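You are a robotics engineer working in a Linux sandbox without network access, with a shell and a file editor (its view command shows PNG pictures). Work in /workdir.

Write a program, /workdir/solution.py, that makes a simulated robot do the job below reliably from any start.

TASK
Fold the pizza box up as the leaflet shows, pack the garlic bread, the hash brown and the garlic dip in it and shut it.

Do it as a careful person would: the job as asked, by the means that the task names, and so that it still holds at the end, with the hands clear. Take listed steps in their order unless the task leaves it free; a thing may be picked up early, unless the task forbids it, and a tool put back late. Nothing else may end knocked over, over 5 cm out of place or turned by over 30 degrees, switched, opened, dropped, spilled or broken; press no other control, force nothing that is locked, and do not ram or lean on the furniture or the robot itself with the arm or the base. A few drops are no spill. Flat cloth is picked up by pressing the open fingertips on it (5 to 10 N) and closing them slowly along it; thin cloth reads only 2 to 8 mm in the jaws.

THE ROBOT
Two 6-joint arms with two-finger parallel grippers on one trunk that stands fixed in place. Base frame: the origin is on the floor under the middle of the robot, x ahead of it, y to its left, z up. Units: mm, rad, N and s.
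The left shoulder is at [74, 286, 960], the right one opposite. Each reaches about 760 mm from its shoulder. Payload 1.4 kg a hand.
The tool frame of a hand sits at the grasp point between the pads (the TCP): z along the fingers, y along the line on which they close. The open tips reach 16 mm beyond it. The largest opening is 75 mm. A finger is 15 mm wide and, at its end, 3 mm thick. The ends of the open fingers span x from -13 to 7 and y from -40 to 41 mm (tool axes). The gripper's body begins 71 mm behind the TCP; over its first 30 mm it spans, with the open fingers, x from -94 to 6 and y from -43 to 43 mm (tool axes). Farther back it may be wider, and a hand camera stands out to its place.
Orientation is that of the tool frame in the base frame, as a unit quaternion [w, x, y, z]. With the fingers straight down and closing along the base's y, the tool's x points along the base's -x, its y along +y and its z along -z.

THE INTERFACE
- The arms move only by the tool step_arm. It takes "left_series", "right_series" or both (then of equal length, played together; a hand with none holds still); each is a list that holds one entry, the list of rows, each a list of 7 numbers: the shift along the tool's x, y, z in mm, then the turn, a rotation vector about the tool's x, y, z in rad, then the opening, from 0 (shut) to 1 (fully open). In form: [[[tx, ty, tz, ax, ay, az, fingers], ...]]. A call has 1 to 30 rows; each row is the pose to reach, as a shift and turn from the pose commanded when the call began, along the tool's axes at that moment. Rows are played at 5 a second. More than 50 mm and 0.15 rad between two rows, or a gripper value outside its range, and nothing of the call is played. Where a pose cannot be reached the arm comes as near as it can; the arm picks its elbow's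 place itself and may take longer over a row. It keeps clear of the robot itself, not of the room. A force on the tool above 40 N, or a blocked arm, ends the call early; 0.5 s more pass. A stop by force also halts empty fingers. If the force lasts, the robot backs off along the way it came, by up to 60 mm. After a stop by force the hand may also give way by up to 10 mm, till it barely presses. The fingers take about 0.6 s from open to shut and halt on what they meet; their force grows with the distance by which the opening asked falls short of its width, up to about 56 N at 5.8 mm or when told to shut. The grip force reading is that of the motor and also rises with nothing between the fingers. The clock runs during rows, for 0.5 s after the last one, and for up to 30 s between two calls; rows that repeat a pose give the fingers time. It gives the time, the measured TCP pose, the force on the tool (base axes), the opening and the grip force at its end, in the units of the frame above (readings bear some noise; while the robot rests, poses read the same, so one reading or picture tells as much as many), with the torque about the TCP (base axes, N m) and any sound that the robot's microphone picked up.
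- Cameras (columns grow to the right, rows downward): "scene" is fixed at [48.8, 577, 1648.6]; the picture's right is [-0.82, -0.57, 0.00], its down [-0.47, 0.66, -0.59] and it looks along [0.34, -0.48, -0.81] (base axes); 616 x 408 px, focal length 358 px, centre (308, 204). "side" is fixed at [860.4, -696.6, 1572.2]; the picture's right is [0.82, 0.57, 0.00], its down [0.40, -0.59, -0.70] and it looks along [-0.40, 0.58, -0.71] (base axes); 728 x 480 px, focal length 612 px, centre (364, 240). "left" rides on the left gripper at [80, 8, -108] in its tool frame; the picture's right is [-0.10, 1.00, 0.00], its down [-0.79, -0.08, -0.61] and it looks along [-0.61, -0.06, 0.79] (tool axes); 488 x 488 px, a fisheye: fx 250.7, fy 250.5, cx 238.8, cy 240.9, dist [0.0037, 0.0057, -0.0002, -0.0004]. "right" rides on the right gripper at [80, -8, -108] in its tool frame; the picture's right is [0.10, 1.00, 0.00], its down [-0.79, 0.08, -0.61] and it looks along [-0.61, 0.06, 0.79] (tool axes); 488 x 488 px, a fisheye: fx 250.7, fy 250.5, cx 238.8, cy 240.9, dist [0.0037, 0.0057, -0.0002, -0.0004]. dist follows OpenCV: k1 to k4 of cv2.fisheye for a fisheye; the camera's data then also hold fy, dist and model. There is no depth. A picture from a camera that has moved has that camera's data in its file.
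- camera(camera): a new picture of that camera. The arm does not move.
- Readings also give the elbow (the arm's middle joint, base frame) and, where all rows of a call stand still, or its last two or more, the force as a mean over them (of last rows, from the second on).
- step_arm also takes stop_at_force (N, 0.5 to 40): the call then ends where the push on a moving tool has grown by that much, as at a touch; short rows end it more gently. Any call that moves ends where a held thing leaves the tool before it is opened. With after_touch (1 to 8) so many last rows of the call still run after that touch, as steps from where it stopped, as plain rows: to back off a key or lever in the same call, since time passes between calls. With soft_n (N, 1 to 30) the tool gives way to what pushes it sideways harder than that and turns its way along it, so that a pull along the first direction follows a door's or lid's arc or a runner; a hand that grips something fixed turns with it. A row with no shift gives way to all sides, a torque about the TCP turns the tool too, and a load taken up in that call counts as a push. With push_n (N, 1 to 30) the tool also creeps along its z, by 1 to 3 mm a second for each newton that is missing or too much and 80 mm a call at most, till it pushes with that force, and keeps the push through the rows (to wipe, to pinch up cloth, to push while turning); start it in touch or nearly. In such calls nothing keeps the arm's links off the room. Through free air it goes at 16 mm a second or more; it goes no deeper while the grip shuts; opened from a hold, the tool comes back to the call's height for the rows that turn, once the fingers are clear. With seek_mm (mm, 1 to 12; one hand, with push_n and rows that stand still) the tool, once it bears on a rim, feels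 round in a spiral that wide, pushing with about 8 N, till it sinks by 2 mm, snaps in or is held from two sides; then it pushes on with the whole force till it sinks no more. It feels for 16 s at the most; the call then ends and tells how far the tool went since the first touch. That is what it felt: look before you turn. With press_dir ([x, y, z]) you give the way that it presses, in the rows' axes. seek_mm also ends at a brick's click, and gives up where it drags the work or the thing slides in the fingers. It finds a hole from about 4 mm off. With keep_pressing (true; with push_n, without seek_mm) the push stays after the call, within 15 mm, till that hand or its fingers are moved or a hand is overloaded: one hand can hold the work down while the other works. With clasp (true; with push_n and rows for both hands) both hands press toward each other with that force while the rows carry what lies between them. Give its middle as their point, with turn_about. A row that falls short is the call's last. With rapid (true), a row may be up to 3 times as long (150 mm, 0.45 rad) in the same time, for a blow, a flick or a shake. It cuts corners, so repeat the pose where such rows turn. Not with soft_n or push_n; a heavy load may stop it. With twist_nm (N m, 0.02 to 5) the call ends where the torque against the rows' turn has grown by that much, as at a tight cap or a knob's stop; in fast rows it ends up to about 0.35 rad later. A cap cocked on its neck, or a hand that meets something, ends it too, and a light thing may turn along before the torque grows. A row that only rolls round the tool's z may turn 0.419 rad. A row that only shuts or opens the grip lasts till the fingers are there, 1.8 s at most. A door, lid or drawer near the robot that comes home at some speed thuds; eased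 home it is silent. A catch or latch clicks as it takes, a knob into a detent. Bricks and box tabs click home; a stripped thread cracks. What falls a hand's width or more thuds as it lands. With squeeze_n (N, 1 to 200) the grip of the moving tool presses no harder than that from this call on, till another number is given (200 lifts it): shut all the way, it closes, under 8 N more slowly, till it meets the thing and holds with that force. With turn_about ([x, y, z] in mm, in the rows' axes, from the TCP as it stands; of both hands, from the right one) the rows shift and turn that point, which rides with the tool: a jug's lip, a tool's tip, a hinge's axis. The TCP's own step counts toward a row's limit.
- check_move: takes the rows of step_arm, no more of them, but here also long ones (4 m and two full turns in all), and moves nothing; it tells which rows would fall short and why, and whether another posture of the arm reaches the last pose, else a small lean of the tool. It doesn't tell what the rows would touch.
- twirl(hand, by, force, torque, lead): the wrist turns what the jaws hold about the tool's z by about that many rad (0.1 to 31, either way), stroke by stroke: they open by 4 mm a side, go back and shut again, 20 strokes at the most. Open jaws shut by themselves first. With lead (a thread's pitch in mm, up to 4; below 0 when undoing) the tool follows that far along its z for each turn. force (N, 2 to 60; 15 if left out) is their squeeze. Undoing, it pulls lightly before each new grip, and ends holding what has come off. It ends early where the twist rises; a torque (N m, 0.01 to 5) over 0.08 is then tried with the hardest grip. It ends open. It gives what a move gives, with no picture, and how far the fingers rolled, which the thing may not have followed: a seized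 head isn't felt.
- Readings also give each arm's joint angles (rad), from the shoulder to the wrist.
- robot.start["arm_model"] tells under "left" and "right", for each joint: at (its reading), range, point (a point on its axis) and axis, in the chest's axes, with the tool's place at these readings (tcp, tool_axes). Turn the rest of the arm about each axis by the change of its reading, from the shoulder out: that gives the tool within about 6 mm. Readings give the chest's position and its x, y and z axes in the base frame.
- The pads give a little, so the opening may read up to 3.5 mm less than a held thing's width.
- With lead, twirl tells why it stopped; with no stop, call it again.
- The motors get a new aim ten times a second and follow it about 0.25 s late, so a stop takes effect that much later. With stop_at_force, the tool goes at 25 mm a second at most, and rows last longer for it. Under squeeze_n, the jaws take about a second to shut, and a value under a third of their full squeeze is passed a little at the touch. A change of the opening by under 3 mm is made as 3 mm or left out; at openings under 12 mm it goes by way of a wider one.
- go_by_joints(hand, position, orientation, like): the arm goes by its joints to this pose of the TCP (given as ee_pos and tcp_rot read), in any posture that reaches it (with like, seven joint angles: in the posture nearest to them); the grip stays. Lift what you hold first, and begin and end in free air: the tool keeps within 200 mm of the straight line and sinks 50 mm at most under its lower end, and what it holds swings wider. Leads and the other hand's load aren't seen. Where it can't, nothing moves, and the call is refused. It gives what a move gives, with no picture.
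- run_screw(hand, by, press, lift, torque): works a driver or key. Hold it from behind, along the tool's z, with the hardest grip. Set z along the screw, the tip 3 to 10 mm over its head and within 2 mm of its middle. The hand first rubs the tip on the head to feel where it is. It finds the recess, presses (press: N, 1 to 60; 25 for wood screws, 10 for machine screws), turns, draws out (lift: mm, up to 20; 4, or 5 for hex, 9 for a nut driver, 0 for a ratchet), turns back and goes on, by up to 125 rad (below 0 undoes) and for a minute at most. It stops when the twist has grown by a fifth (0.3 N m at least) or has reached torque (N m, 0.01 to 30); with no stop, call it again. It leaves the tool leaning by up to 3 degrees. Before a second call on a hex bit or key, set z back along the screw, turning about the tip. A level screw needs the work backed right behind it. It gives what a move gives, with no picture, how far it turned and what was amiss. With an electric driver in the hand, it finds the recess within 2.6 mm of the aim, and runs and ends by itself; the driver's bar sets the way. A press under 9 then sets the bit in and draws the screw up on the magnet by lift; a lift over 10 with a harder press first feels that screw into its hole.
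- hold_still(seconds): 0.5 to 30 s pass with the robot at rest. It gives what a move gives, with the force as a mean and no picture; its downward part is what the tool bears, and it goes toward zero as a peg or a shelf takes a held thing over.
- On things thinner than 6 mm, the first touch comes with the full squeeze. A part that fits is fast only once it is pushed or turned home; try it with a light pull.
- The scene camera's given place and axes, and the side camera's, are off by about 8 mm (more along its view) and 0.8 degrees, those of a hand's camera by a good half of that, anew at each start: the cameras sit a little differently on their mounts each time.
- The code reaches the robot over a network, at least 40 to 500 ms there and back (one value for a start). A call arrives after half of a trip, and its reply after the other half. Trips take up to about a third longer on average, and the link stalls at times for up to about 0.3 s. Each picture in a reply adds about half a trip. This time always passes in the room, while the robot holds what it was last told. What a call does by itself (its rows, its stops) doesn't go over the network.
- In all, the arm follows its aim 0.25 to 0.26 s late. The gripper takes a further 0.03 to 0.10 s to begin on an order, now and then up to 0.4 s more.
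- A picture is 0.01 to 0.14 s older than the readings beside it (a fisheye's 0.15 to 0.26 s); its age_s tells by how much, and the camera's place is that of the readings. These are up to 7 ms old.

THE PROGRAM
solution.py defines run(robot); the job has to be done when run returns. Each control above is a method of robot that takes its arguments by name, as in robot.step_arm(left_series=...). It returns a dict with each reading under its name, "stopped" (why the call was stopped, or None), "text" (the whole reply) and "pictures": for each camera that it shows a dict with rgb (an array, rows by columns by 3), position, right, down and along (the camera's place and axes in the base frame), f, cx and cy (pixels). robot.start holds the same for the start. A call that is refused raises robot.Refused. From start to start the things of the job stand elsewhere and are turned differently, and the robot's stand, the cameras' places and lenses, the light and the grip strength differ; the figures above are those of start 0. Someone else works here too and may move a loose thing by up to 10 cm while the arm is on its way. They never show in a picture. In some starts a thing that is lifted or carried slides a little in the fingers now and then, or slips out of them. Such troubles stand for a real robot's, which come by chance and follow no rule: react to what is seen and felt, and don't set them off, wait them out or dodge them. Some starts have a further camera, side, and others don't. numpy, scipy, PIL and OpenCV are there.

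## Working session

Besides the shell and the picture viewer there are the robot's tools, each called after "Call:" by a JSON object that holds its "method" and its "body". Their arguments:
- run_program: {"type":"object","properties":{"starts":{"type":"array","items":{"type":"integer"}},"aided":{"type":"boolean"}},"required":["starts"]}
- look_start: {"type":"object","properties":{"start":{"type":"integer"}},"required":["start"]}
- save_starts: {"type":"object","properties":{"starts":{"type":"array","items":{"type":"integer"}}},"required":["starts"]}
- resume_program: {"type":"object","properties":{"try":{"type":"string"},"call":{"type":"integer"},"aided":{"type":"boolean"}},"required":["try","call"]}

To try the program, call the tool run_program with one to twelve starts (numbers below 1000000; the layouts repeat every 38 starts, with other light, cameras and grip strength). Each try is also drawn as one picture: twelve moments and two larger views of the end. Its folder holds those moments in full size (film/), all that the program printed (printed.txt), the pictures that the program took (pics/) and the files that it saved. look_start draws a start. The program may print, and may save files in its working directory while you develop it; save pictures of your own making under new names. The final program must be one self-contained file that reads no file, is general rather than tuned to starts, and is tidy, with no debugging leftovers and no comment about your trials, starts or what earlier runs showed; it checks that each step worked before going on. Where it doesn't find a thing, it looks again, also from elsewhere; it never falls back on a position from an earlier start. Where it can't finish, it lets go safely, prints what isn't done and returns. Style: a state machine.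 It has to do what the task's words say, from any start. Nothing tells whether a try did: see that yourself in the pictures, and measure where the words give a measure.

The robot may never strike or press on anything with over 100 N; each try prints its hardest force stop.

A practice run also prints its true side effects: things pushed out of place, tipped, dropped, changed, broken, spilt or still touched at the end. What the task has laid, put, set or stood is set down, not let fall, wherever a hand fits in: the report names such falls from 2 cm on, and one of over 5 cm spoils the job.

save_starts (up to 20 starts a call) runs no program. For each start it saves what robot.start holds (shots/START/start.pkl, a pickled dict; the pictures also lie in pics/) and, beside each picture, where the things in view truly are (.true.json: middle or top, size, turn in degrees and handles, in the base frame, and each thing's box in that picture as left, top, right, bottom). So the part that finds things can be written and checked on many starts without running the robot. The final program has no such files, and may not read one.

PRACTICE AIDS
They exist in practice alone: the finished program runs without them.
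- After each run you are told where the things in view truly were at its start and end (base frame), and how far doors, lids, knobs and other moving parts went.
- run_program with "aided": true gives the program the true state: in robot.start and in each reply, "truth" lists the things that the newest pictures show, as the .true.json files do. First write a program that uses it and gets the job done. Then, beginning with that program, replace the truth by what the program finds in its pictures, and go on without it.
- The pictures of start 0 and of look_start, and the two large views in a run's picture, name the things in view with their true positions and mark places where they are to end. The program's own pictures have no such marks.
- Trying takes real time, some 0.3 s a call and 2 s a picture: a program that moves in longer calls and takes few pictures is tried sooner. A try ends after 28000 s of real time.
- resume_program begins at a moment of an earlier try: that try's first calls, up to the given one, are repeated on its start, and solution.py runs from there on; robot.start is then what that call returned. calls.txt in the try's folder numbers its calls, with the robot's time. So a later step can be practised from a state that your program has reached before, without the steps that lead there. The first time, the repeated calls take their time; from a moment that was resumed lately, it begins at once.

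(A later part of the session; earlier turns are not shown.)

```bash
cd /workdir; for f in 28 30 32 33 34 35 36; do echo "--- e$f"; cat dev/e$f.py; done; cat dev/lib.py; cat dev/mk; cat dev/rig.py
```

```text
--- e28
def experiment(b,spy):
    dev_calibrate(b,spy,['left']); spy.mark('cal')
    do_drag(b,spy,'left',(400,330,0)); spy.mark('drag')
    for e in '-+': lift_ear(b,spy,'left',e)
    for e in '-+': start_side(b,spy,'left',e)
    fold_side(b,spy,'left','+')
    fold_side(b,spy,'left','-')
    for e in('front ear+','front ear-','back ear+','back ear-'): ear(b,spy,e,150 if 'front' in e else 140)
    spy.mark('ears')
    park(b,'left'); calibrate_right(b,spy); park(b,'right'); spy.mark('calr')
    do_carry(b,spy,"left","side-",0,(385,245,-8))
    do_front_up(b,spy); park(b,'right'); spy.mark('front')
    do_hook(b,spy); spy.mark('hook')
    do_carry(b,spy,"left","side-",0,(380,162,-5)); spy.mark("carry")
    do_roll(b,spy); spy.mark('roll')
--- e30
def experiment(b,spy,h='right',u=-15):
    P=b.tool('left'); B=b.belief.box(); F=spy.folds(); f0=F['front']; t0=F['top']+F['inner']; say=lambda n:print(' '+n,spy.show('front','top','inner','side+','front ear+'),'w%.1f'%b.width(h),b.load(h)[:3])
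    first=lambda f:roller(b.belief.box(),f,u,50,f0,t0,0,28,58,0).tool
    s,(f,)=best(b,h,[(1,),(-1,)],lambda f:[(backed(first(f),40),58),(first(f),58),(roller(B,f,u,0,90,90,90,33,10,0).tool,10),(raised(roller(B,f,u,0,90,90,90,33,10,0).tool,50),40)],['front','top','inner','front ear+','front ear-']); print('roll',f,'%.0f'%s)
    travel(b,h,backed(first(f),40),58); sync(b,spy,h); B=b.belief.box(); R=lambda *a,**k:roller(B,f,u,*a,**k)
    b.trace(h,[Stop(first(f),pace=25)]+[R(50-10*k,f0+(90-f0)*k,t0+(88-t0)*k**2,0,28+5*k,58-5*k,1+3*k) for k in np.linspace(0,1,9)[1:]]+[R(40,90,88,0,33,53,4)],gripping=False,squeeze_n=200); b.picture(h); say('up')
    b.trace(h,[R(l,90,90,a,s,w,p) for l,a,s,w,p in((34,8,33,48,8),(28,17,34,44,11),(22,27,35,40,11),(16,37,37,37,10),(10,47,39,33,9),(5,57,41,29,8),(0,65,43,25,7),(0,65,43,25,7))],gripping=False); b.picture(h); say('down'); spy.mark('down')
    T=R(0,90,90,90,41,9.4,0).tool
    b.trace(h,[Stop(T,16),Stop(T,0,rows=5)],gripping=False); b.picture(h); say('shut'); spy.mark('shut')
    b.trace(h,[Stop(T,24,rows=2)],gripping=False); b.picture(h); say('open')
    W=pose(25*B[:3,1])@T; b.trace(h,[Stop(W,OPEN,rows=2),Stop(raised(W,55))],gripping=False); sync(b,spy,h); say('->')
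--- e32
def experiment(b,spy,h='right',u=-15):
    def say(n): F=spy.folds(); print(' '+n,'%.1f %.1f %.1f'%(F['front'],F['top'],F['inner']),'w%.1f g%.0f'%(b.width(h),b.reply[h+'_gripper_force']),b.load(h)[:3],'z%.1f'%(apply(b.tool(h),TIP)[2]-TABLE))
    C=b.commands[h]; say('0'); B=b.belief.box()
    b.play(h,[C]*3+[raised(C,-k) for k in (2,4,6,6)],[0]*7,gripping=False,squeeze_n=7); b.picture(h); say('slid')
    b.play(h,[raised(C,-4)]*2+[raised(C,25),raised(C,60)],[24]*4,gripping=False,squeeze_n=7); b.picture(h); say('open')
    tool=lambda f:at_tip(apply(b.belief.box(),[0,-101,53]),tool_axes(-Z,f*B[:3,1]))
    T=tool(-1); travel(b,h,raised(T,30),OPEN)
    for p in (3,12,22):
        b.trace(h,[Stop(T,push=-p*Z,rows=3,pace=15)]); say('p%d'%p)
    b.trace(h,[Stop(raised(T,40))]); sync(b,spy,h); say('->')
--- e33
def experiment(b,spy):
    park(b,'right'); P=b.tool('left'); b.trace('left',[Stop(P),Stop(P,36),Stop(backed(P,70))])
    do_tip(b,spy); spy.mark('tip')
    do_spin(b,spy,(385,220,-208)); spy.mark('spin')
    do_wing(b,spy,'wing-'); spy.mark('wing-')
    do_wing(b,spy,'wing+'); spy.mark('wing+')
--- e34
def experiment(b,spy):
    do_spin(b,spy,(400,215,-213)); spy.mark('spin')
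    do_wing(b,spy,'wing-'); spy.mark('wing-')
    do_wing(b,spy,'wing+'); spy.mark('wing+')
--- e35
def experiment(b,spy):
    g=(415,215,-197); b.trace('left',[Stop(placed(*g,20)@b.grip,push=-Z,rows=4),Stop(placed(*g,20)@b.grip,push=-Z)]); b.belief.reset('box',g,np.diag([25,25,4.]))
    do_wing(b,spy,'wing+'); park(b,'right'); spy.mark('wing+')
    do_unspin(b,spy,(365,145,-15)); spy.mark('unspin')
    do_flap(b,spy); park(b,'left'); spy.mark('flap')
    for k in FOOD: do_food(b,spy,k)
    spy.mark('food')
    do_shut(b,spy)
--- e36
def push_path2(b0,l0):
    P=[(b0+(88-b0)*k,l0+(16-l0)*k,186-16*k,68-20*k) for k in np.linspace(0,1,7)]
    return P+[(90,l,L,e) for l,L,e in((22,162,48),(30,153,50),(38,144,52),(46,135,54),(54,126,56),(62,118,58),(70,110,60))]
def experiment(b,spy):
    B=b.belief.box(); F=spy.folds(); say=lambda n:print(' '+n,spy.show('back','lid','flap','back ear+','back ear-'),b.load('left')[:3],b.load('right')[:3],apply(inverse(b.belief.box())@b.tool('right'),b.tips('right'))[:,1:].ravel())
    f=-1; A=push_path2(F['back'],F['lid'])
    travel(b,'right',funnel(B,f,30,30,0,lift=50).tool,30); sync(b,spy,'right'); B=b.belief.box()
    b.trace('right',[funnel(B,f,30,0,0,lift=30),funnel(B,f,30,0,0,lift=6,pace=20),funnel(B,f,30,0,0,lift=6)],gripping=False,squeeze_n=200); say('hover')
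    b.trace('right',[funnel(B,f,30,0,0,rows=2),funnel(B,f,30,0,12,rows=3)],gripping=False); say('anchor')
    s,(ll,roll)=best(b,'left',list(itertools.product((0,12,24),(0,180))),lambda ll,roll:[(pose(25*B[:3,1])@pusher(B,*A[0],ll,roll).tool,0)]+[(pusher(B,*p,ll,roll).tool,0) for p in A[::2]],list(PANELS)); print('push',ll,roll,'%.0f'%s)
    S=lambda *p,**k:pusher(B,*p,ll,roll,**k); T=S(*A[0]).tool; out=B[:3,:3]@[0,25,0]
    travel(b,'left',pose(out)@T,0); spy.mark('ready')
    b.trace('left',[S(*p) for p in A[:7]+A[6:7]],gripping=False); b.picture('right'); say('up')
    b.trace('left',[S(*p) for p in A[7:11]+A[10:11]],gripping=False); b.picture('right'); say('46')
    b.trace('left',[S(*p) for p in A[11:]+A[-1:]*2],gripping=False); b.picture('right'); say('D'); spy.mark('D')
    b.trace('right',[funnel(B,f,26,0,12),funnel(B,f,21,0,12),funnel(B,f,21,8,12,rows=3)],gripping=False); b.picture('right'); say('funnel')
    b.trace('left',[S(90,l,106,60,force=3) for l in (74,77,80,82,82,82)],gripping=False); b.picture('right'); say('in'); spy.mark('in')
    if spy.folds()['lid']<80 or spy.folds()['flap']<80: return
    b.trace('right',[funnel(B,f,21,8,0,rows=2),funnel(B,f,21,8,0,v=-125,lift=12),funnel(B,f,21,8,0,v=-170,lift=70)],gripping=False); b.picture('right'); say('away')
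    b.trace('left',[S(90,86,106,60,force=4),S(90,90,106,60,force=5),S(90,90,106,60,force=10),S(90,90,106,60,force=10)],gripping=False); wait(b,6); b.picture('right'); say('home'); spy.mark('home')
    T=S(90,90,106,60).tool; b.trace('left',[Stop(raised(T,25),rows=2),Stop(raised(T,90))],gripping=False); wait(b,3); b.picture('right'); b.picture('scene'); say('free')
import glob,json,pickle,sys,time
for f in sorted(glob.glob('/workdir/src/*.py')): exec(compile(open(f).read(),f,'exec'))
np.set_printoptions(suppress=True,precision=1,linewidth=200)
def load(f):
    d=json.load(open(f[:-3]+'json')); d['rgb']=cv2.imread(f)[...,::-1]; return Picture(d)
def overlay(pic,eye,folds,s=2,gain=1.0,extra=None):
    I=cv2.resize((255*(pic.rgb[...,::-1]/255)**(1/gain)).astype(np.uint8),None,fx=s,fy=s,interpolation=cv2.INTER_CUBIC)
    L=Lines(pic,eye,folds)
    for p,k in zip(L.pixels,L.kinds): cv2.circle(I,tuple(int(v) for v in ((p+.5)*s-.5)*8),8,[(0,0,255),(0,255,0),(255,0,0)][k],-1,cv2.LINE_AA,3)
    for c in cv2.findContours(cv2.resize(pic.usable,None,fx=s,fy=s),cv2.RETR_LIST,cv2.CHAIN_APPROX_NONE)[0]: cv2.polylines(I,[c],True,(0,255,255),1)
    return I
def grid(ims,cols):
    w=max(i.shape[1] for i in ims);h=max(i.shape[0] for i in ims); M=np.zeros((h*((len(ims)+cols-1)//cols),w*cols,3),np.uint8)
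    for k,i in enumerate(ims): M[(k//cols)*h:(k//cols)*h+i.shape[0],(k%cols)*w:(k%cols)*w+i.shape[1]]=i
    return M
def topview(pic,eye,u0,v0,w,h,s,z=3):
    u,v=np.meshgrid(np.arange(int(w*s))/s+u0,np.arange(int(h*s))/s+v0)
    q=pic.project(apply(inverse(eye),np.stack([u,v,0*u+z],-1))).astype(np.float32)
    return cv2.remap(pic.rgb[...,::-1].copy(),q[...,0],q[...,1],cv2.INTER_CUBIC),pic.sees(q)
exec(open('/workdir/dev/rig.py').read())
def true_box(truth):
    """box pose averaged over the flat panels' centres"""
    t={x['name']:x for x in truth}; b=t['pizza box']
    return pose([*b['centre'][:2],740],turn(Z,b['yaw']))
#!/bin/bash
# dev/mk exp.py [run mark]
cat /workdir/src/*.py /workdir/dev/rig.py /workdir/dev/x_common.py /workdir/dev/x_new.py "$1" > /workdir/solution.py
if [ -n "$2" ]; then python3 - "$2" "$3" >> /workdir/solution.py <<'P'
import sys,pickle,base64,zlib,glob
D=pickle.load(open(glob.glob(f'/workdir/runs/{sys.argv[1]}*/log.pkl')[0],'rb')); n=int(sys.argv[2])
print('RESUME=',(n,base64.b64encode(zlib.compress(D['snaps'][n]))))
P
fi


# ---------------- dev rig ----------------
import pickle,os,time
np.set_printoptions(suppress=True,precision=1,linewidth=200)
TN={'left side':'side-','right side':'side+','left front ear':'front ear-','right front ear':'front ear+','left back ear':'back ear-','right back ear':'back ear+','front wall':'front','wall top':'top','inner wall':'inner','back wall':'back','lid':'lid','lid flap':'flap','left lid wing':'wing-','right lid wing':'wing+'}
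class Spy:
    """wraps the robot: logs calls, keeps the truth"""
    def __init__(s,robot):
        s.r=robot; s.start=robot.start; s.Refused=robot.Refused; s.log=[]; s.truth={}; s.note(robot.start); s.n=0; s.body=None; s.snaps={}; s.marks={}
    def snap(s):
        d={k:v for k,v in vars(s.body).items() if k not in('robot','belief','chains','reply')}
        return pickle.dumps(dict(body=d,belief={k:v for k,v in vars(s.body.belief).items() if k!='chains'},reply={k:v for k,v in s.body.reply.items() if k not in('pictures','truth')},truth=s.truth,model=s.model))
    def mark(s,name): s.snaps[s.n]=s.snap(); s.marks[name]=s.n; print(f'== {name} @{s.n} t={s.body.reply["t"]:.0f}')
    def note(s,r):
        for t in r.get('truth') or []: s.truth[t['name']]=t
    def __getattr__(s,name):
        def call(**kw):
            r=getattr(s.r,name)(**kw); s.note(r); s.n+=1
            e=dict(n=s.n,name=name,kw=kw,reply={k:v for k,v in r.items() if k not in('pictures','truth')},true=dict(s.truth))
            if s.body is not None and name=='camera':
                b=s.body; e.update(state=b.belief.state.copy(),cov=b.belief.covariance.astype(np.float32),folds=dict(b.belief.folds),last={k:v for k,v in b.reply.items() if k not in('pictures','truth')})
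            if s.body is not None: e['cmd']=dict(s.body.commands)
            for l in r['text'].split('\n'):
                if any(w in l for w in('click','thud','crack','heard','leant')): print('SOUND',l[:100])
            s.log.append(e); return r
        return call
    def folds(s): return {v:s.truth['pizza box '+k]['now'] for k,v in TN.items() if 'pizza box '+k in s.truth}
    def show(s,*names):
        t=s.truth.get('pizza box',{}); return ' '.join(f'{k}={v:.0f}' for k,v in s.folds().items() if (k in names if names else abs(v)>=1))+" box %.0f %.0f %.0f %s"%(*t.get('centre',[0,0])[:2],t.get('yaw',0),t.get('tilt') or '')
    def save(s): s.snaps[s.n]=s.snap(); pickle.dump(dict(log=s.log,snaps=s.snaps,marks=s.marks,model=s.model),open('log.pkl','wb'))
def dev_look(b,h,loose={},say=True):
    p=b.picture(h); b.cover_hand(h,p); F=b.belief.fit(h,p,p.angles,loose)
    if F.share>0.4: b.belief.accept(F)
    if say or F.share<=0.4: print(' look',h,F.count,'%.2f %.1f'%(F.share,F.surprise),F.change[:3],{k:round(F.folds[k]) for k in loose})
    return F
def dev_calibrate(b,spy,hands=HANDS):
    t=spy.truth['pizza box']; b.belief.reset('box',[*t['centre'][:2],t['yaw']],np.diag([9,9,1.])); B=b.belief.box()
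    park={'left':pose([250,480,960],tool_axes(-Z,-X)),'right':pose([250,-480,960],tool_axes(-Z,-X))}
    b.park=park
    for h in hands:
        foot=b.chains[h].points[0]
        for k,(p,roll,tilt,lean) in enumerate((((30,0,130),0,15,0),((0,-60,110),70,10,15),((0,60,110),-70,10,-15),((90,0,90),0,30,0))):
            p=apply(B,p); out=unit((p-foot)*[1,1,0]); R=tool_axes(turn(np.cross(out,Z),tilt)@turn(out,lean)@-Z,turn(Z,roll)@-out)
            if b.chains[h].slack([at_tip(p,R)])[0]<0.02: print('skip',h,k); continue
            b.trace(h,[Stop(at_tip(p,R),swing=True),Stop(at_tip(p,R))])
            if k==0:
                r=fit_mount(b.picture(h),b.mounts[h]); b.belief.reset(h,*r)
            dev_look(b,h,say=False)
    print('box',b.belief.part('box'),spy.show())
def run(robot):
    spy=Spy(robot)
    if 'RESUME' in globals():
        import base64,zlib
        d=pickle.loads(zlib.decompress(base64.b64decode(RESUME[1]))); spy.n=RESUME[0]; spy.truth={**d['truth'],**spy.truth}; spy.model=d['model']
        b=Body.__new__(Body); vars(b).update(d['body']); b.robot=spy; b.reply=d['reply']
        b.chains={h:Chain(spy.model[h],np.array([0,0,960.])) for h in HANDS}; b.belief=Belief(b.chains); vars(b.belief).update(d['belief'])
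    else: b=Body(spy); spy.model=robot.start['arm_model']
    spy.body=b
    try: experiment(b,spy)
    except Failed as e: print('FAILED',e)
    finally: spy.save()
```

```bash
cd /workdir; sed -n 136,173p old/x_new.py; sed -n 1,140p old/src_v1/f_robot.py | grep -n "def picture" -A32
```

```text
def calibrate_right(b,spy):
    h='right'; B=b.belief.box(); foot=b.chains[h].points[0]; b.belief.folds.update(spy.folds())
    for k,(p,roll,tilt,lean) in enumerate((((0,-190,150),0,25,0),((-40,-170,130),60,20,15),((-40,-170,130),-60,20,-15),((-30,-120,110),0,45,0))):
        p=apply(B,p); out=unit((p-foot)*[1,1,0]); R=tool_axes(turn(np.cross(out,Z),tilt)@turn(out,lean)@-Z,turn(Z,roll)@-out)
        if b.chains[h].slack([at_tip(p,R)])[0]<0.02: print('skip',h,k); continue
        b.trace(h,[Stop(at_tip(p,R),swing=True),Stop(at_tip(p,R))])
        if k==0: b.belief.reset(h,*fit_mount(b.picture(h),b.mounts[h]))
        dev_look(b,h,say=False)
def front_tool(B,angle,u,flip,s): return pinch_tool(B,{'front':angle},'front',(u,FRONT_V-s),(0,1),flip)
def do_front_up(b,spy,top=84):
    K=grab_wall(b,spy,'left','side-',45); B=b.belief.box(); u=-45; e=18; h='right'
    L=lambda r:about(apply(B,[WING_EDGE_U,0,0]),turn(B[:3,1],r))@B
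    s,(f,)=best(b,h,[(1,),(-1,)],lambda f:[(front_tool(L(17),e,u,f,38),60),(backed(front_tool(L(17),e,u,f,38),85),60)]+[(front_tool(B,a,u,f,38),10) for a in(40,60,top)]+[(backed(front_tool(B,50,u,f,38),90),36)],['front','top','inner','front ear-']); print(' front',f,'%.0f'%s)
    T=front_tool(L(17),e,u,f,38); E=pose(L(17)[:3,2]*-12)@T
    travel(b,h,raised(backed(E,80),40),66)
    b.trace('left',[Stop(L(r)@K) for r in(3,6,9,12,15,17,17)]); b.picture(h); print(' lifted',spy.show('front','side-'))
    b.trace(h,[Stop(backed(E,80)),Stop(backed(E,6),pace=20),Stop(backed(E,6))]); b.picture(h); print(' under',spy.show('front','top','inner'),b.load(h)[:3])
    b.trace(h,[Stop(blend(E,T,.5),45),Stop(T,22),Stop(T,12),Stop(T,0)],squeeze_n=200); print(' w%.1f'%b.width(h),spy.show('front','top','inner'),b.load(h)[:3])
    b.trace('left',[Stop(L(17)@K,36),Stop(backed(L(17)@K,60)),Stop(pose([0,80,40])@backed(L(17)@K,60))])
    st=[Stop(front_tool(L(r),a,u,f,38)) for r,a in((14,22),(10,27),(6,32),(3,37),(0,42))]+[Stop(front_tool(B,a,u,f,38),push=-3*Z) for a in np.linspace(42,top,7)[1:]]
    b.trace(h,st+st[-1:]*15); print(' bent',spy.show(),b.load(h))
    rest=KEEPS_HELD*top; G=front_tool(B,rest,u,f,38)
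    b.trace(h,[Stop(front_tool(B,a,u,f,38)) for a in np.linspace(top,rest,6)[1:]]+[Stop(G,36),Stop(backed(G,90))]); sync(b,spy,h); print(' ->',spy.show())
def inner_tool(B,front,bend,flip,u=0): return pinch_tool(B,{'front':front,'top':bend},'top',(u,TOP_V-1.5),(0,1),flip)
def do_hook(b,spy,h='right',low=14,top=96,u=-45,goal=(362,185,-14)):
    B=b.belief.box(); F=spy.folds(); f0=F['front']; G=level(*goal); tool=lambda B,fr,a,f:inner_tool(B,fr,a,f,u)
    s,(f,)=best(b,h,[(1,),(-1,)],lambda f:[(backed(tool(B,f0,0,f),60),30),(tool(G,low,60,f),3),(tool(G,low,top,f),3),(backed(tool(G,26,54,f),60),30)],['front','top','inner','front ear+','front ear-']); print('hook',f,'%.0f'%s,end='')
    travel(b,h,backed(tool(B,f0,0,f),62),30); sync(b,spy,h); B=b.belief.box(); T=tool(B,f0,0,f)
    b.trace(h,[Stop(T,pace=25),Stop(T,rows=2),Stop(T,0,rows=2)],squeeze_n=25); print(' w%.1f'%b.width(h),spy.show('front','top','inner'))
    st=[Stop(tool(blend(B,G,k),f0+(low-f0)*min(1,1.3*k),top*k,f),push=-2*Z) for k in np.linspace(0,1,14)[1:]]
    b.trace(h,st+st[-1:]*2); wait(b,5); print(' bent',spy.show('front','top','inner'),'w%.1f'%b.width(h),b.load(h))
    rest=.55*top; st=[Stop(tool(G,np.interp(a,[rest,top],[(f0+low)/2,low]),a,f)) for a in np.linspace(top,rest,7)[1:]]; T=st[-1].tool
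    b.trace(h,st+[Stop(T,30),Stop(backed(T,65))]); b.belief.reset('box',goal,np.diag([100,100,4.])); sync(b,spy,h); print(' ->',spy.show('front','top','inner'))
def do_pin(b,spy,h,spot,press=22,lean=25):
    B=b.belief.box(); opts=[(tool_axes(turn(B[:3,0],-lean)@-Z,turn(Z,a)@B[:3,1]),) for a in(0,180,90,-90)]
    s,(R,)=best(b,h,opts[:2],lambda R:[(at_tip(apply(B,[*spot,CARD+3]),R),OPEN)],['back','lid']); print('pin %.0f'%s,end='')
    T=at_tip(apply(B,[*spot,CARD]),R); travel(b,h,raised(T,60),OPEN)
    b.trace(h,[Stop(raised(T,10)),Stop(T,rows=2),Stop(T,push=-press*Z,rows=3)]); print(b.load(h)[:3]); return T
107:    def picture(self, camera):
108-        picture = Picture(self.robot.camera(camera=camera)['pictures'][camera])
109-        if camera in HANDS:
110-            picture.angles = self.angles(camera)
111-        return picture
112-
113-    def cover_hand(self, hand, picture):
114-        back = inverse(remounted(self.mounts[hand], self.belief.part(hand)))
115-        picture.hide([apply(back, hull) for hull in hand_hulls(self.width(hand))[:6]])
```

```bash
cd /workdir; ls runs | tail -8; ls runs/060*; cat runs/060*/printed.txt | head -40; cat dev/t_survey.py; cat dev/cases.py
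```

```text
053_start35
054_start35
055_start35
056_start35
057_start35
058_start35
059_start35
060_start35
calls.txt
film
film.png
log.pkl
pics
printed.txt
solution.py
 hover back ear-=82 back ear+=81 back=23 lid=8 flap=78 box 361 139 -16  [ 0.2  0.  -1.7] [-0.1  0.4  0.7] [-104.1   57.8 -104.1   57.8]
 anchor back ear-=82 back ear+=81 back=23 lid=8 flap=78 box 361 139 -16  [-0.4  0.1  0. ] [-1.6 -1.4 17.8] [-102.7   54.8 -102.7   54.8]
push 24 0 26
== ready @220 t=574
 up back ear-=89 back ear+=81 back=23 lid=21 flap=78 box 361 138 -16  [-0.2  0.1  0.3] [-0.7 -0.9 17.4] [-101.9   55.1 -101.9   55.1]
 46 back ear-=90 back ear+=81 back=23 lid=45 flap=78 box 361 138 -16  [-1.2  0.   1. ] [-0.5 -0.5 16.4] [-102.1   54.9 -102.1   54.9]
 D back ear-=90 back ear+=81 back=90 lid=70 flap=77 box 361 138 -16  [1.1 0.1 1.8] [-1.8 -0.7 17. ] [-102.1   55.  -102.1   55. ]
== D @226 t=582
 funnel back ear-=90 back ear+=81 back=90 lid=70 flap=93 box 361 138 -16  [1.1 1.  2.1] [ 0.4 -1.2 17.3] [-101.2   55.2  -94.2   57.9]
 in back ear-=90 back ear+=81 back=90 lid=81 flap=107 box 361 138 -16  [-0.4  1.1  4.8] [ 0.2 -1.3 16.4] [-101.8   54.7  -95.1   57.3]
== in @230 t=586
 away back ear-=90 back ear+=81 back=90 lid=84 flap=93 box 361 138 -16  [ 0.5 -0.2  2.7] [1.  1.2 0.4] [-169.7  122.6 -161.9  125.6]
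 home back ear-=90 back ear+=81 back=88 lid=94 flap=86 box 361 138 -16  [-1.4  1.3 11.3] [0.1 0.5 0.1] [-170.2  122.3 -162.4  125.3]
== home @235 t=597
 free back ear-=89 back ear+=81 back=88 lid=94 flap=85 box 361 138 -16  [ 0.2  0.4 -1.8] [ 0.4 -0.6 -1. ] [-170.6  122.1 -162.8  125. ]
exec(open('/workdir/dev/lib.py').read())
L=pickle.load(open('dev/layouts.pkl','rb')); R=pickle.load(open('dev/room.pkl','rb'))
E={310:(3,4,6,11,14,18,26,27,28,36),260:(0,5,9,10,12,13,19,21,25,31,33,37),210:(2,7,15,16,17,20,30,32,34,35),160:(1,8,22,23,24,29)}
for i in range(38):
    s=pickle.load(open(f'shots/{i}/start.pkl','rb')); t=L[i]['pizza box']; true=np.array([*t['centre'][:2],t['yaw']])
    P={c:Picture(s['pictures'][c]) for c in('scene','left','side')}; back=inverse(P['left'].eye)@read_pose(s,'left'); P['left'].hide([apply(back,h) for h in hand_hulls(75)[:6]]); out=[]; t0=time.time()
    for c in('scene','left'):
        at,sc=find_box((P[c],P[c].eye),{},(420,150,0),(200,250,60)); out+=['%.0f %.2f|'%(abs(at-true).max(),sc)]
    V=[(P[c],e) for c,e in zip(('scene','side'),R[i]['eyes'])]
    at,sc=find_leaflet(V); out.append('leaf %.0f %.2f|'%(abs(at-R[i]['leaf']).max(),sc))
    for k,f in FOODS.items():
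        for v in V:
            T,sc=find_food(v,f,750,(480,-250),260); e=np.linalg.norm(T[:2,3]-L[i][k]['centre'][:2]); out.append('%.0f/%.0f/%.2f'%(e,(heading(T)-L[i][k]['yaw']+90)%180-90 if k!='garlic dip' else 0,sc))
    print(i,*out,'%.1fs'%(time.time()-t0))
exec(open('/workdir/dev/lib.py').read())
def cases(runs):
  for r in runs:
    D=pickle.load(open(f'/workdir/runs/{r}/log.pkl','rb')); C=[e for e in D['log'] if e['name']=='camera']
    P=sorted(f for f in glob.glob(f'/workdir/runs/{r}/pics/*.png') if not f.split('/')[-1].startswith('000'))[-len(C):]
    ch={k:Chain(D['model'][k],np.array([0,0,960.])) for k in HANDS}
    for e,f in zip(C,P):
        h=e['kw']['camera']; assert h in f
        if h not in HANDS or e['n']<10: continue
        b=Belief(ch); b.state[6:]=e['state'][3:]; b.covariance[6:,6:]=e['cov'][3:,3:]
        if b.covariance[b.parts[h+' arm'],b.parts[h+' arm']][-1,-1]>1: continue
        T={v:e['true'].get('pizza box '+k,{}).get('now',0) for k,v in TN.items()}; t=e['true']['pizza box']; tp=np.array([*t['centre'][:2],t['yaw']])
        if t['tilt']>2 and not 17.5<t['tilt']<21: continue
        p=load(f); p.camera=h; p.angles=np.array(e['last'][h+'_joint angles'])[JOINTS]
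        mount=inverse(read_pose(e['last'],h))@p.eye; back=inverse(remounted(mount,b.part(h))); p.hide([apply(back,x) for x in hand_hulls(e['last'][h+'_gripper_width'])[:6]])
        yield r[:3],e['n'],b,p,T,tp,t['tilt']
```

View /workdir/runs/060_start35/film.png

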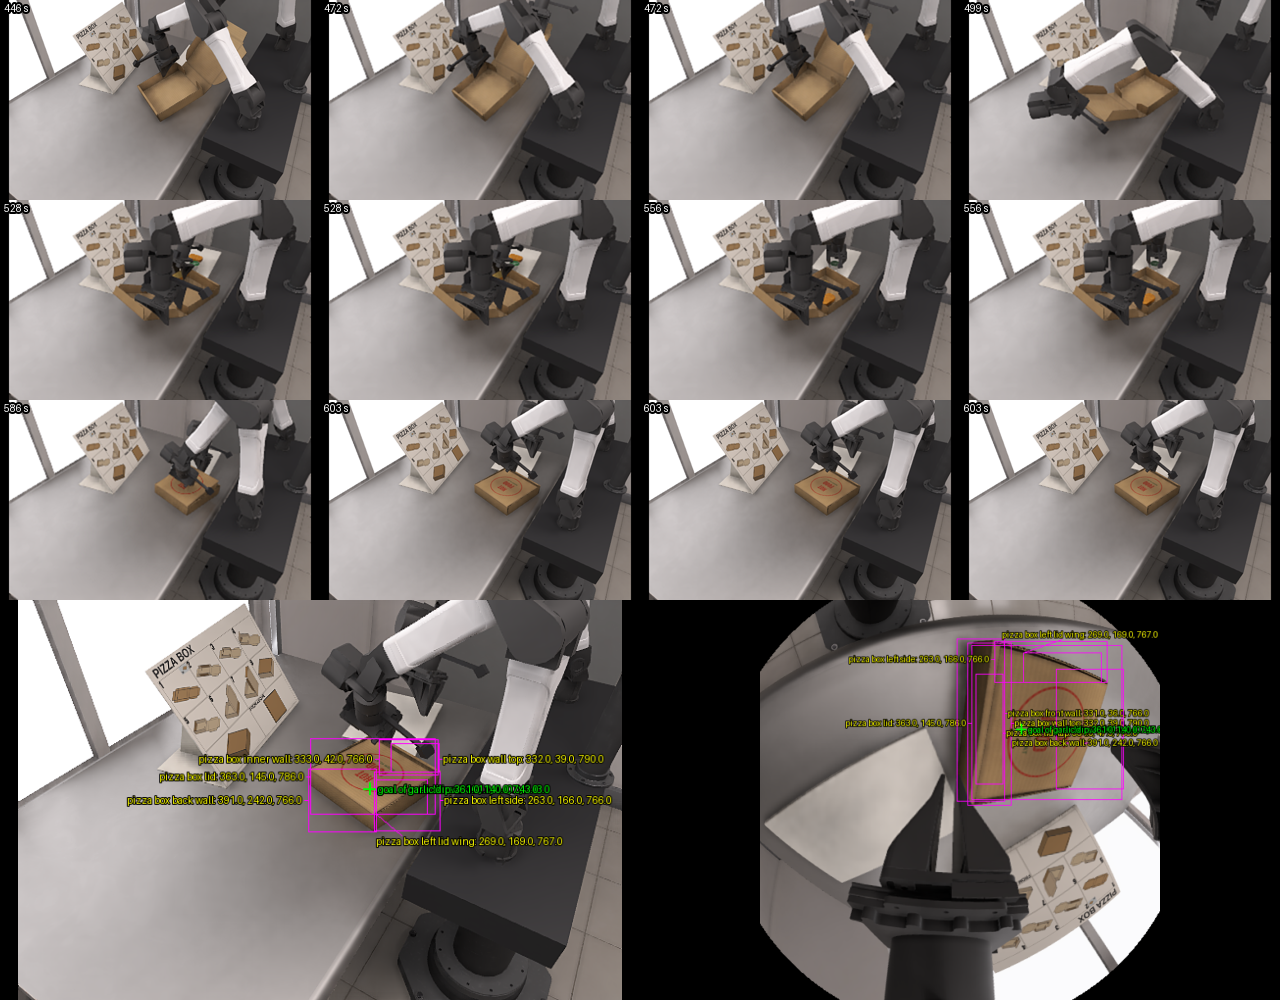

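```bash
cd /workdir; cat runs/05[0-9]*/printed.txt | grep -v '^$' | cut -c1-260 | head -120
```

```text
hook 1 13 w12.9 front=51 top=5 inner=6 box 393 287 -7 1 w2.5 front=53 top=12 inner=13 box 392 281 -7 
 bent front=18 top=9 inner=112 box 391 268 -7  w2.5 [-0.9  0.4  3.2  0.1  0.   0. ]
 -> side-=79 side+=89 front ear-=87 front ear+=87 back ear-=80 back ear+=79 front=30 top=1 inner=65 wing+=1 box 392 266 -7 
== hook @123 t=343
grab side- -1 16 w2.2 carried side-=79 box 366 186 -14 
== carry @128 t=353
hold 1 5 w2.2 side-=91 side+=89 box 366 185 -14  [ 1.2  1.9  8.5 -0.2  0.  -0. ]
== held @131 t=364
roll -1 12
 up side+=89 front ear+=90 front=90 top=7 inner=103 box 366 185 -14  w52.1 [-0.1 -1.1  2.3]
 down side+=90 front ear+=90 front=91 top=28 inner=133 box 362 177 -16  w20.4 [2.1 5.9 5.1]
 shut side+=91 front ear+=90 front=91 top=56 inner=123 box 362 179 -15  w8.7 [-1.3 -1.6  4. ]
== shut @142 t=382
 open side+=90 front ear+=90 front=89 top=41 inner=118 box 362 179 -15  w23.5 [0.7 0.6 1.5]
 -> side+=90 front ear+=88 front=52 top=25 inner=78 box 364 179 -15  w75.0 [ 0.9  0.9 -0.1]
== roll @146 t=387
hook 1 4 w2.8 front=41 top=1 inner=1 box 389 255 -8 
 bent front=10 top=92 inner=5 box 367 194 -15  w2.5 [ 1.4  1.3  4.7  0.2  0.1 -0.1]
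 -> front=22 top=53 inner=1 box 361 188 -14 
== hook @122 t=343
hold 1 2FAILED the left arm stopped: left hand out of reach, approached as far as the arm can: row 14 (row 14: joint 6 at its end (1 is at the shoulder); short by 3.0 mm and 0.035 rad)
hold (-1, 55, 0) 10 w2.2 side-=91 side+=89 box 363 188 -15  [ 0.7  0.   4.2 -0.   0.   0. ]
== held @125 t=350
roll -1 4
 up side+=90 front ear+=92 front=90 top=94 inner=7 box 363 188 -15  w54.6 [-0.4 -0.9  1.9]
 down side+=90 front ear+=90 front=89 top=97 inner=62 box 362 185 -15  w21.3 [1.9 2.4 7.1]
 shut side+=90 front ear+=90 front=90 top=73 inner=97 box 362 185 -15  w13.7 [ 1.7 -2.  10.7]
== shut @133 t=362
 open side+=90 front ear+=90 front=88 top=78 inner=80 box 362 185 -15  w23.8 [-1.1 -2.1  1. ]
 -> side+=90 front ear+=88 front=51 top=56 inner=51 box 363 186 -15  w74.5 [-0.2 -0.6 -0.9]
== roll @137 t=367
roll -1 4
 up side+=90 front ear+=91 front=90 top=95 inner=7 box 363 188 -15  w54.6 [ 0.3 -3.5  4.5]
 down side+=90 front ear+=90 front=89 top=97 inner=62 box 362 186 -15  w25.2 [1.8 2.3 7.1]
== down @131 t=360
 shut side+=90 front ear+=90 front=90 top=70 inner=110 box 362 187 -15  w8.4 [-0.3 -2.4  6.2]
== shut @133 t=363
 open side+=90 front ear+=90 front=90 top=70 inner=108 box 362 187 -15  w24.4 [ 0.5 -1.1  1.6]
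 -> side+=90 front ear+=90 front=90 top=70 inner=107 box 362 187 -15  w75.0 [ 0.5  0.1 -0.5]
press -1 25
 p3 side+=90 front ear+=90 front=90 top=70 inner=106 box 362 187 -15  w74.8 [2.5 3.2 9.2]
 p8 side+=90 front ear+=90 front=90 top=70 inner=106 box 362 187 -15  w74.8 [ 2.4  3.5 12.7]
 p14 side+=90 front ear+=90 front=90 top=71 inner=106 box 362 187 -15  w74.8 [-0.7 -1.4 16.7]
 p20 side+=90 front ear+=90 front=90 top=71 inner=106 box 362 187 -15  w75.0 [ 0.1  0.1 24.7]
 p26 side+=90 front ear+=90 front=90 top=71 inner=106 box 362 187 -15  w75.0 [ 0.2  0.3 30. ]
 -> side+=90 front ear+=90 front=90 top=70 inner=106 box 362 187 -15  w75.0 [-0.5 -1.4  1.1]
 30 90.0 70.4 109.7 w8.7 g32 [ 0.3 -3.   6.2]
 22 90.0 70.6 109.5 w8.7 g22 [-0.1 -3.3  6.6]
 16 90.0 70.8 109.3 w9.0 g16 [ 0.6 -1.3  6.1]
 12 89.9 71.2 108.9 w9.0 g11 [-0.5 -2.   6.2]
 9 89.9 71.5 108.6 w9.0 g11 [ 0.7 -1.6  6.5]
 6 89.8 75.8 104.5 w9.2 g6 [ 0.7 -0.9  5.8]
 0 90.0 70.3 109.8 w8.4 g43 [-0.3 -2.4  6.2] z15.4
SOUND heard: click, click
 slid 89.9 80.4 100.0 w9.2 g9 [ 1.  -3.1 12.5] z14.5
 open 89.5 80.2 98.8 w24.1 g0 [ 2.2  0.8 -0.4] z66.4
 p3 89.5 81.5 97.6 w75.0 g0 [0.5 2.6 5.7] z55.3
 p12 89.4 85.5 93.6 w75.0 g0 [-0.6  0.1 14.6] z54.1
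 p22 89.9 93.2 85.9 w75.0 g0 [ 1.   1.3 25.5] z53.8
 -> 89.4 93.3 85.9 w75.0 g0 [-0.3 -0.1 -0.7] z88.3
  why (50, 25, -30, 0) [(74, 40), (78, 40), (84, 40), (64, 40), (30, 40), (5, 40)]
tip 88 50 25 -30 0 15 w8.7 bent top=88 back=82 lid=8 box 403 67 -1 89 [ 0.6  0.5  3.5 -0.2  0.1  0. ]
 -> side-=89 side+=89 front ear-=90 front ear+=90 back ear-=83 back ear+=83 front=89 top=88 inner=91 back=28 lid=7 wing+=1 box 370 182 -15 
== tip @153 t=404
spin 0 -1 15 w2.2 -> side-=90 back=26 box 385 213 159  [ 3.8 -0.5  7.7 -0.1  0.7  1. ]
== spin @157 t=417
wing- 10 30 42 23 w0.0 back=27 flap=0 wing-=0 box 385 213 159  bent side-=90 back=42 lid=2 flap=-16 wing-=14 box 389 227 150  w0.0 [ 3.4 -6.3  2.2 -0.1  0.4 -0.2]
 look right 20 0.06 1.9 [ 6.2  6.3 -0.6] {}
 -> side-=90 back=37 lid=2 flap=-5 wing-=2 box 388 227 151 
== wing- @166 t=446
wing+ 10 30 53 19FAILED the right arm stopped: right hand out of reach, approached as far as the arm can: row 11 (row 11: the arm would meet the robot's body; short by 14.0 mm and 0.035 rad)
spin 20 -1 6 w2.2 -> side-=89 back=28 box 401 218 148 20 [-1.9 -0.9 -1.   0.1 -0.1  0.1]
== spin @158 t=419
wing- 10 0 28 40 w1.7 back=28 flap=0 wing-=-0 box 401 218 148 20 bent side-=89 back=27 lid=9 flap=-8 wing-=153 box 402 218 149 19 w1.7 [-0.1 -0.4  0.1  0.1  0.1 -0.2]
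 -> side-=89 back=27 lid=8 flap=-1 wing-=92 box 401 219 148 19
== wing- @169 t=446
wing+ 10 0 27 40FAILED the right arm stopped: right hand out of reach, approached as far as the arm can: row 13 (row 13: the arm would meet the robot's body; short by 4.0 mm and 0.0 rad)
wing+ 10 0 27 40 w2.0 back=27 flap=-1 wing+=0 box 417 220 163 19 bent side-=90 back=26 lid=9 flap=-12 wing+=154 box 419 222 163 18 w2.0 [-0.6  0.2  0.4 -0.  -0.2  0.2]
 -> side-=90 back=26 lid=9 flap=-1 wing+=92 box 418 220 163 19
== wing+ @182 t=480
unspin back=23 lid=8 wing-=91 wing+=92 box 362 141 -16 
== unspin @185 t=489
flap 50 0 -1 20 23 8(boxerr [-0.4 -3.5  0.2] ) w2.2 back=23 flap=19 box 362 141 -16 1 bent back=22 lid=9 flap=132 wing-=91 wing+=92 box 362 135 -16 1 w2.2 [ 0.1 -0.4  1.1 -0.1  0.1  0. ]
 -> back=23 lid=8 flap=78 wing-=91 wing+=92 box 361 139 -16 
== flap @194 t=517
garlic bread w44.5 g1.7 w39.8 [401.0, 131.0, 812.0] -> [40.1  2.6 13. ] 0 back=23 box 361 139 -16 
hash brown w47.6 g3.3 w47.6 [334.0, 191.0, 817.0] -> [-39.8  39.6  12. ] 0 back=23 box 361 139 -16 
garlic dip w51.2 g6.4 w51.2 [309.0, 111.0, 823.0] -> [-42.3 -41.7  17. ] 0 back=23 box 361 139 -16 
== food @215 t=564
hold 0 0 -1 22
push 24 0 22
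== ready @220 t=574
 up back=82 lid=21 flap=78 wing-=91 wing+=92 box 360 136 -16  [1.5 1.  0.5] [ 0.4 -0.1 10.3]
 A back=90 lid=22 flap=79 wing-=91 wing+=92 box 357 130 -14  [ 3.  16.2 10. ] [ 3.2  0.5 13.2]
 look right 9 0.01 1.5 [-2.7  0.7  0.2] {}
 anchor back=85 lid=18 flap=79 wing-=91 wing+=92 box 378 92 -21 26 [0.2 0.3 1. ] [-0.6 -0.3 12.7]
[  -1.5 -121.1   39.6]
== anchor @227 t=585
 D back=91 lid=70 flap=-38 wing-=91 wing+=92 box 387 76 -23 6 [ 0.2 16.3 11.2] [ 0.8 -6.7 25.6]
== D @229 t=587
 funnel back=87 lid=73 flap=-56 wing-=91 wing+=92 box 385 76 -21 4 [ 1.6 13.6 11.2] [-0.2 -9.5 13. ]
FAILED the left arm stopped: stopped in row 4 (left hand): the force on the tool passed its limit at 49 N (the readings are from after the stop); the commanded pose is now the measured one
```

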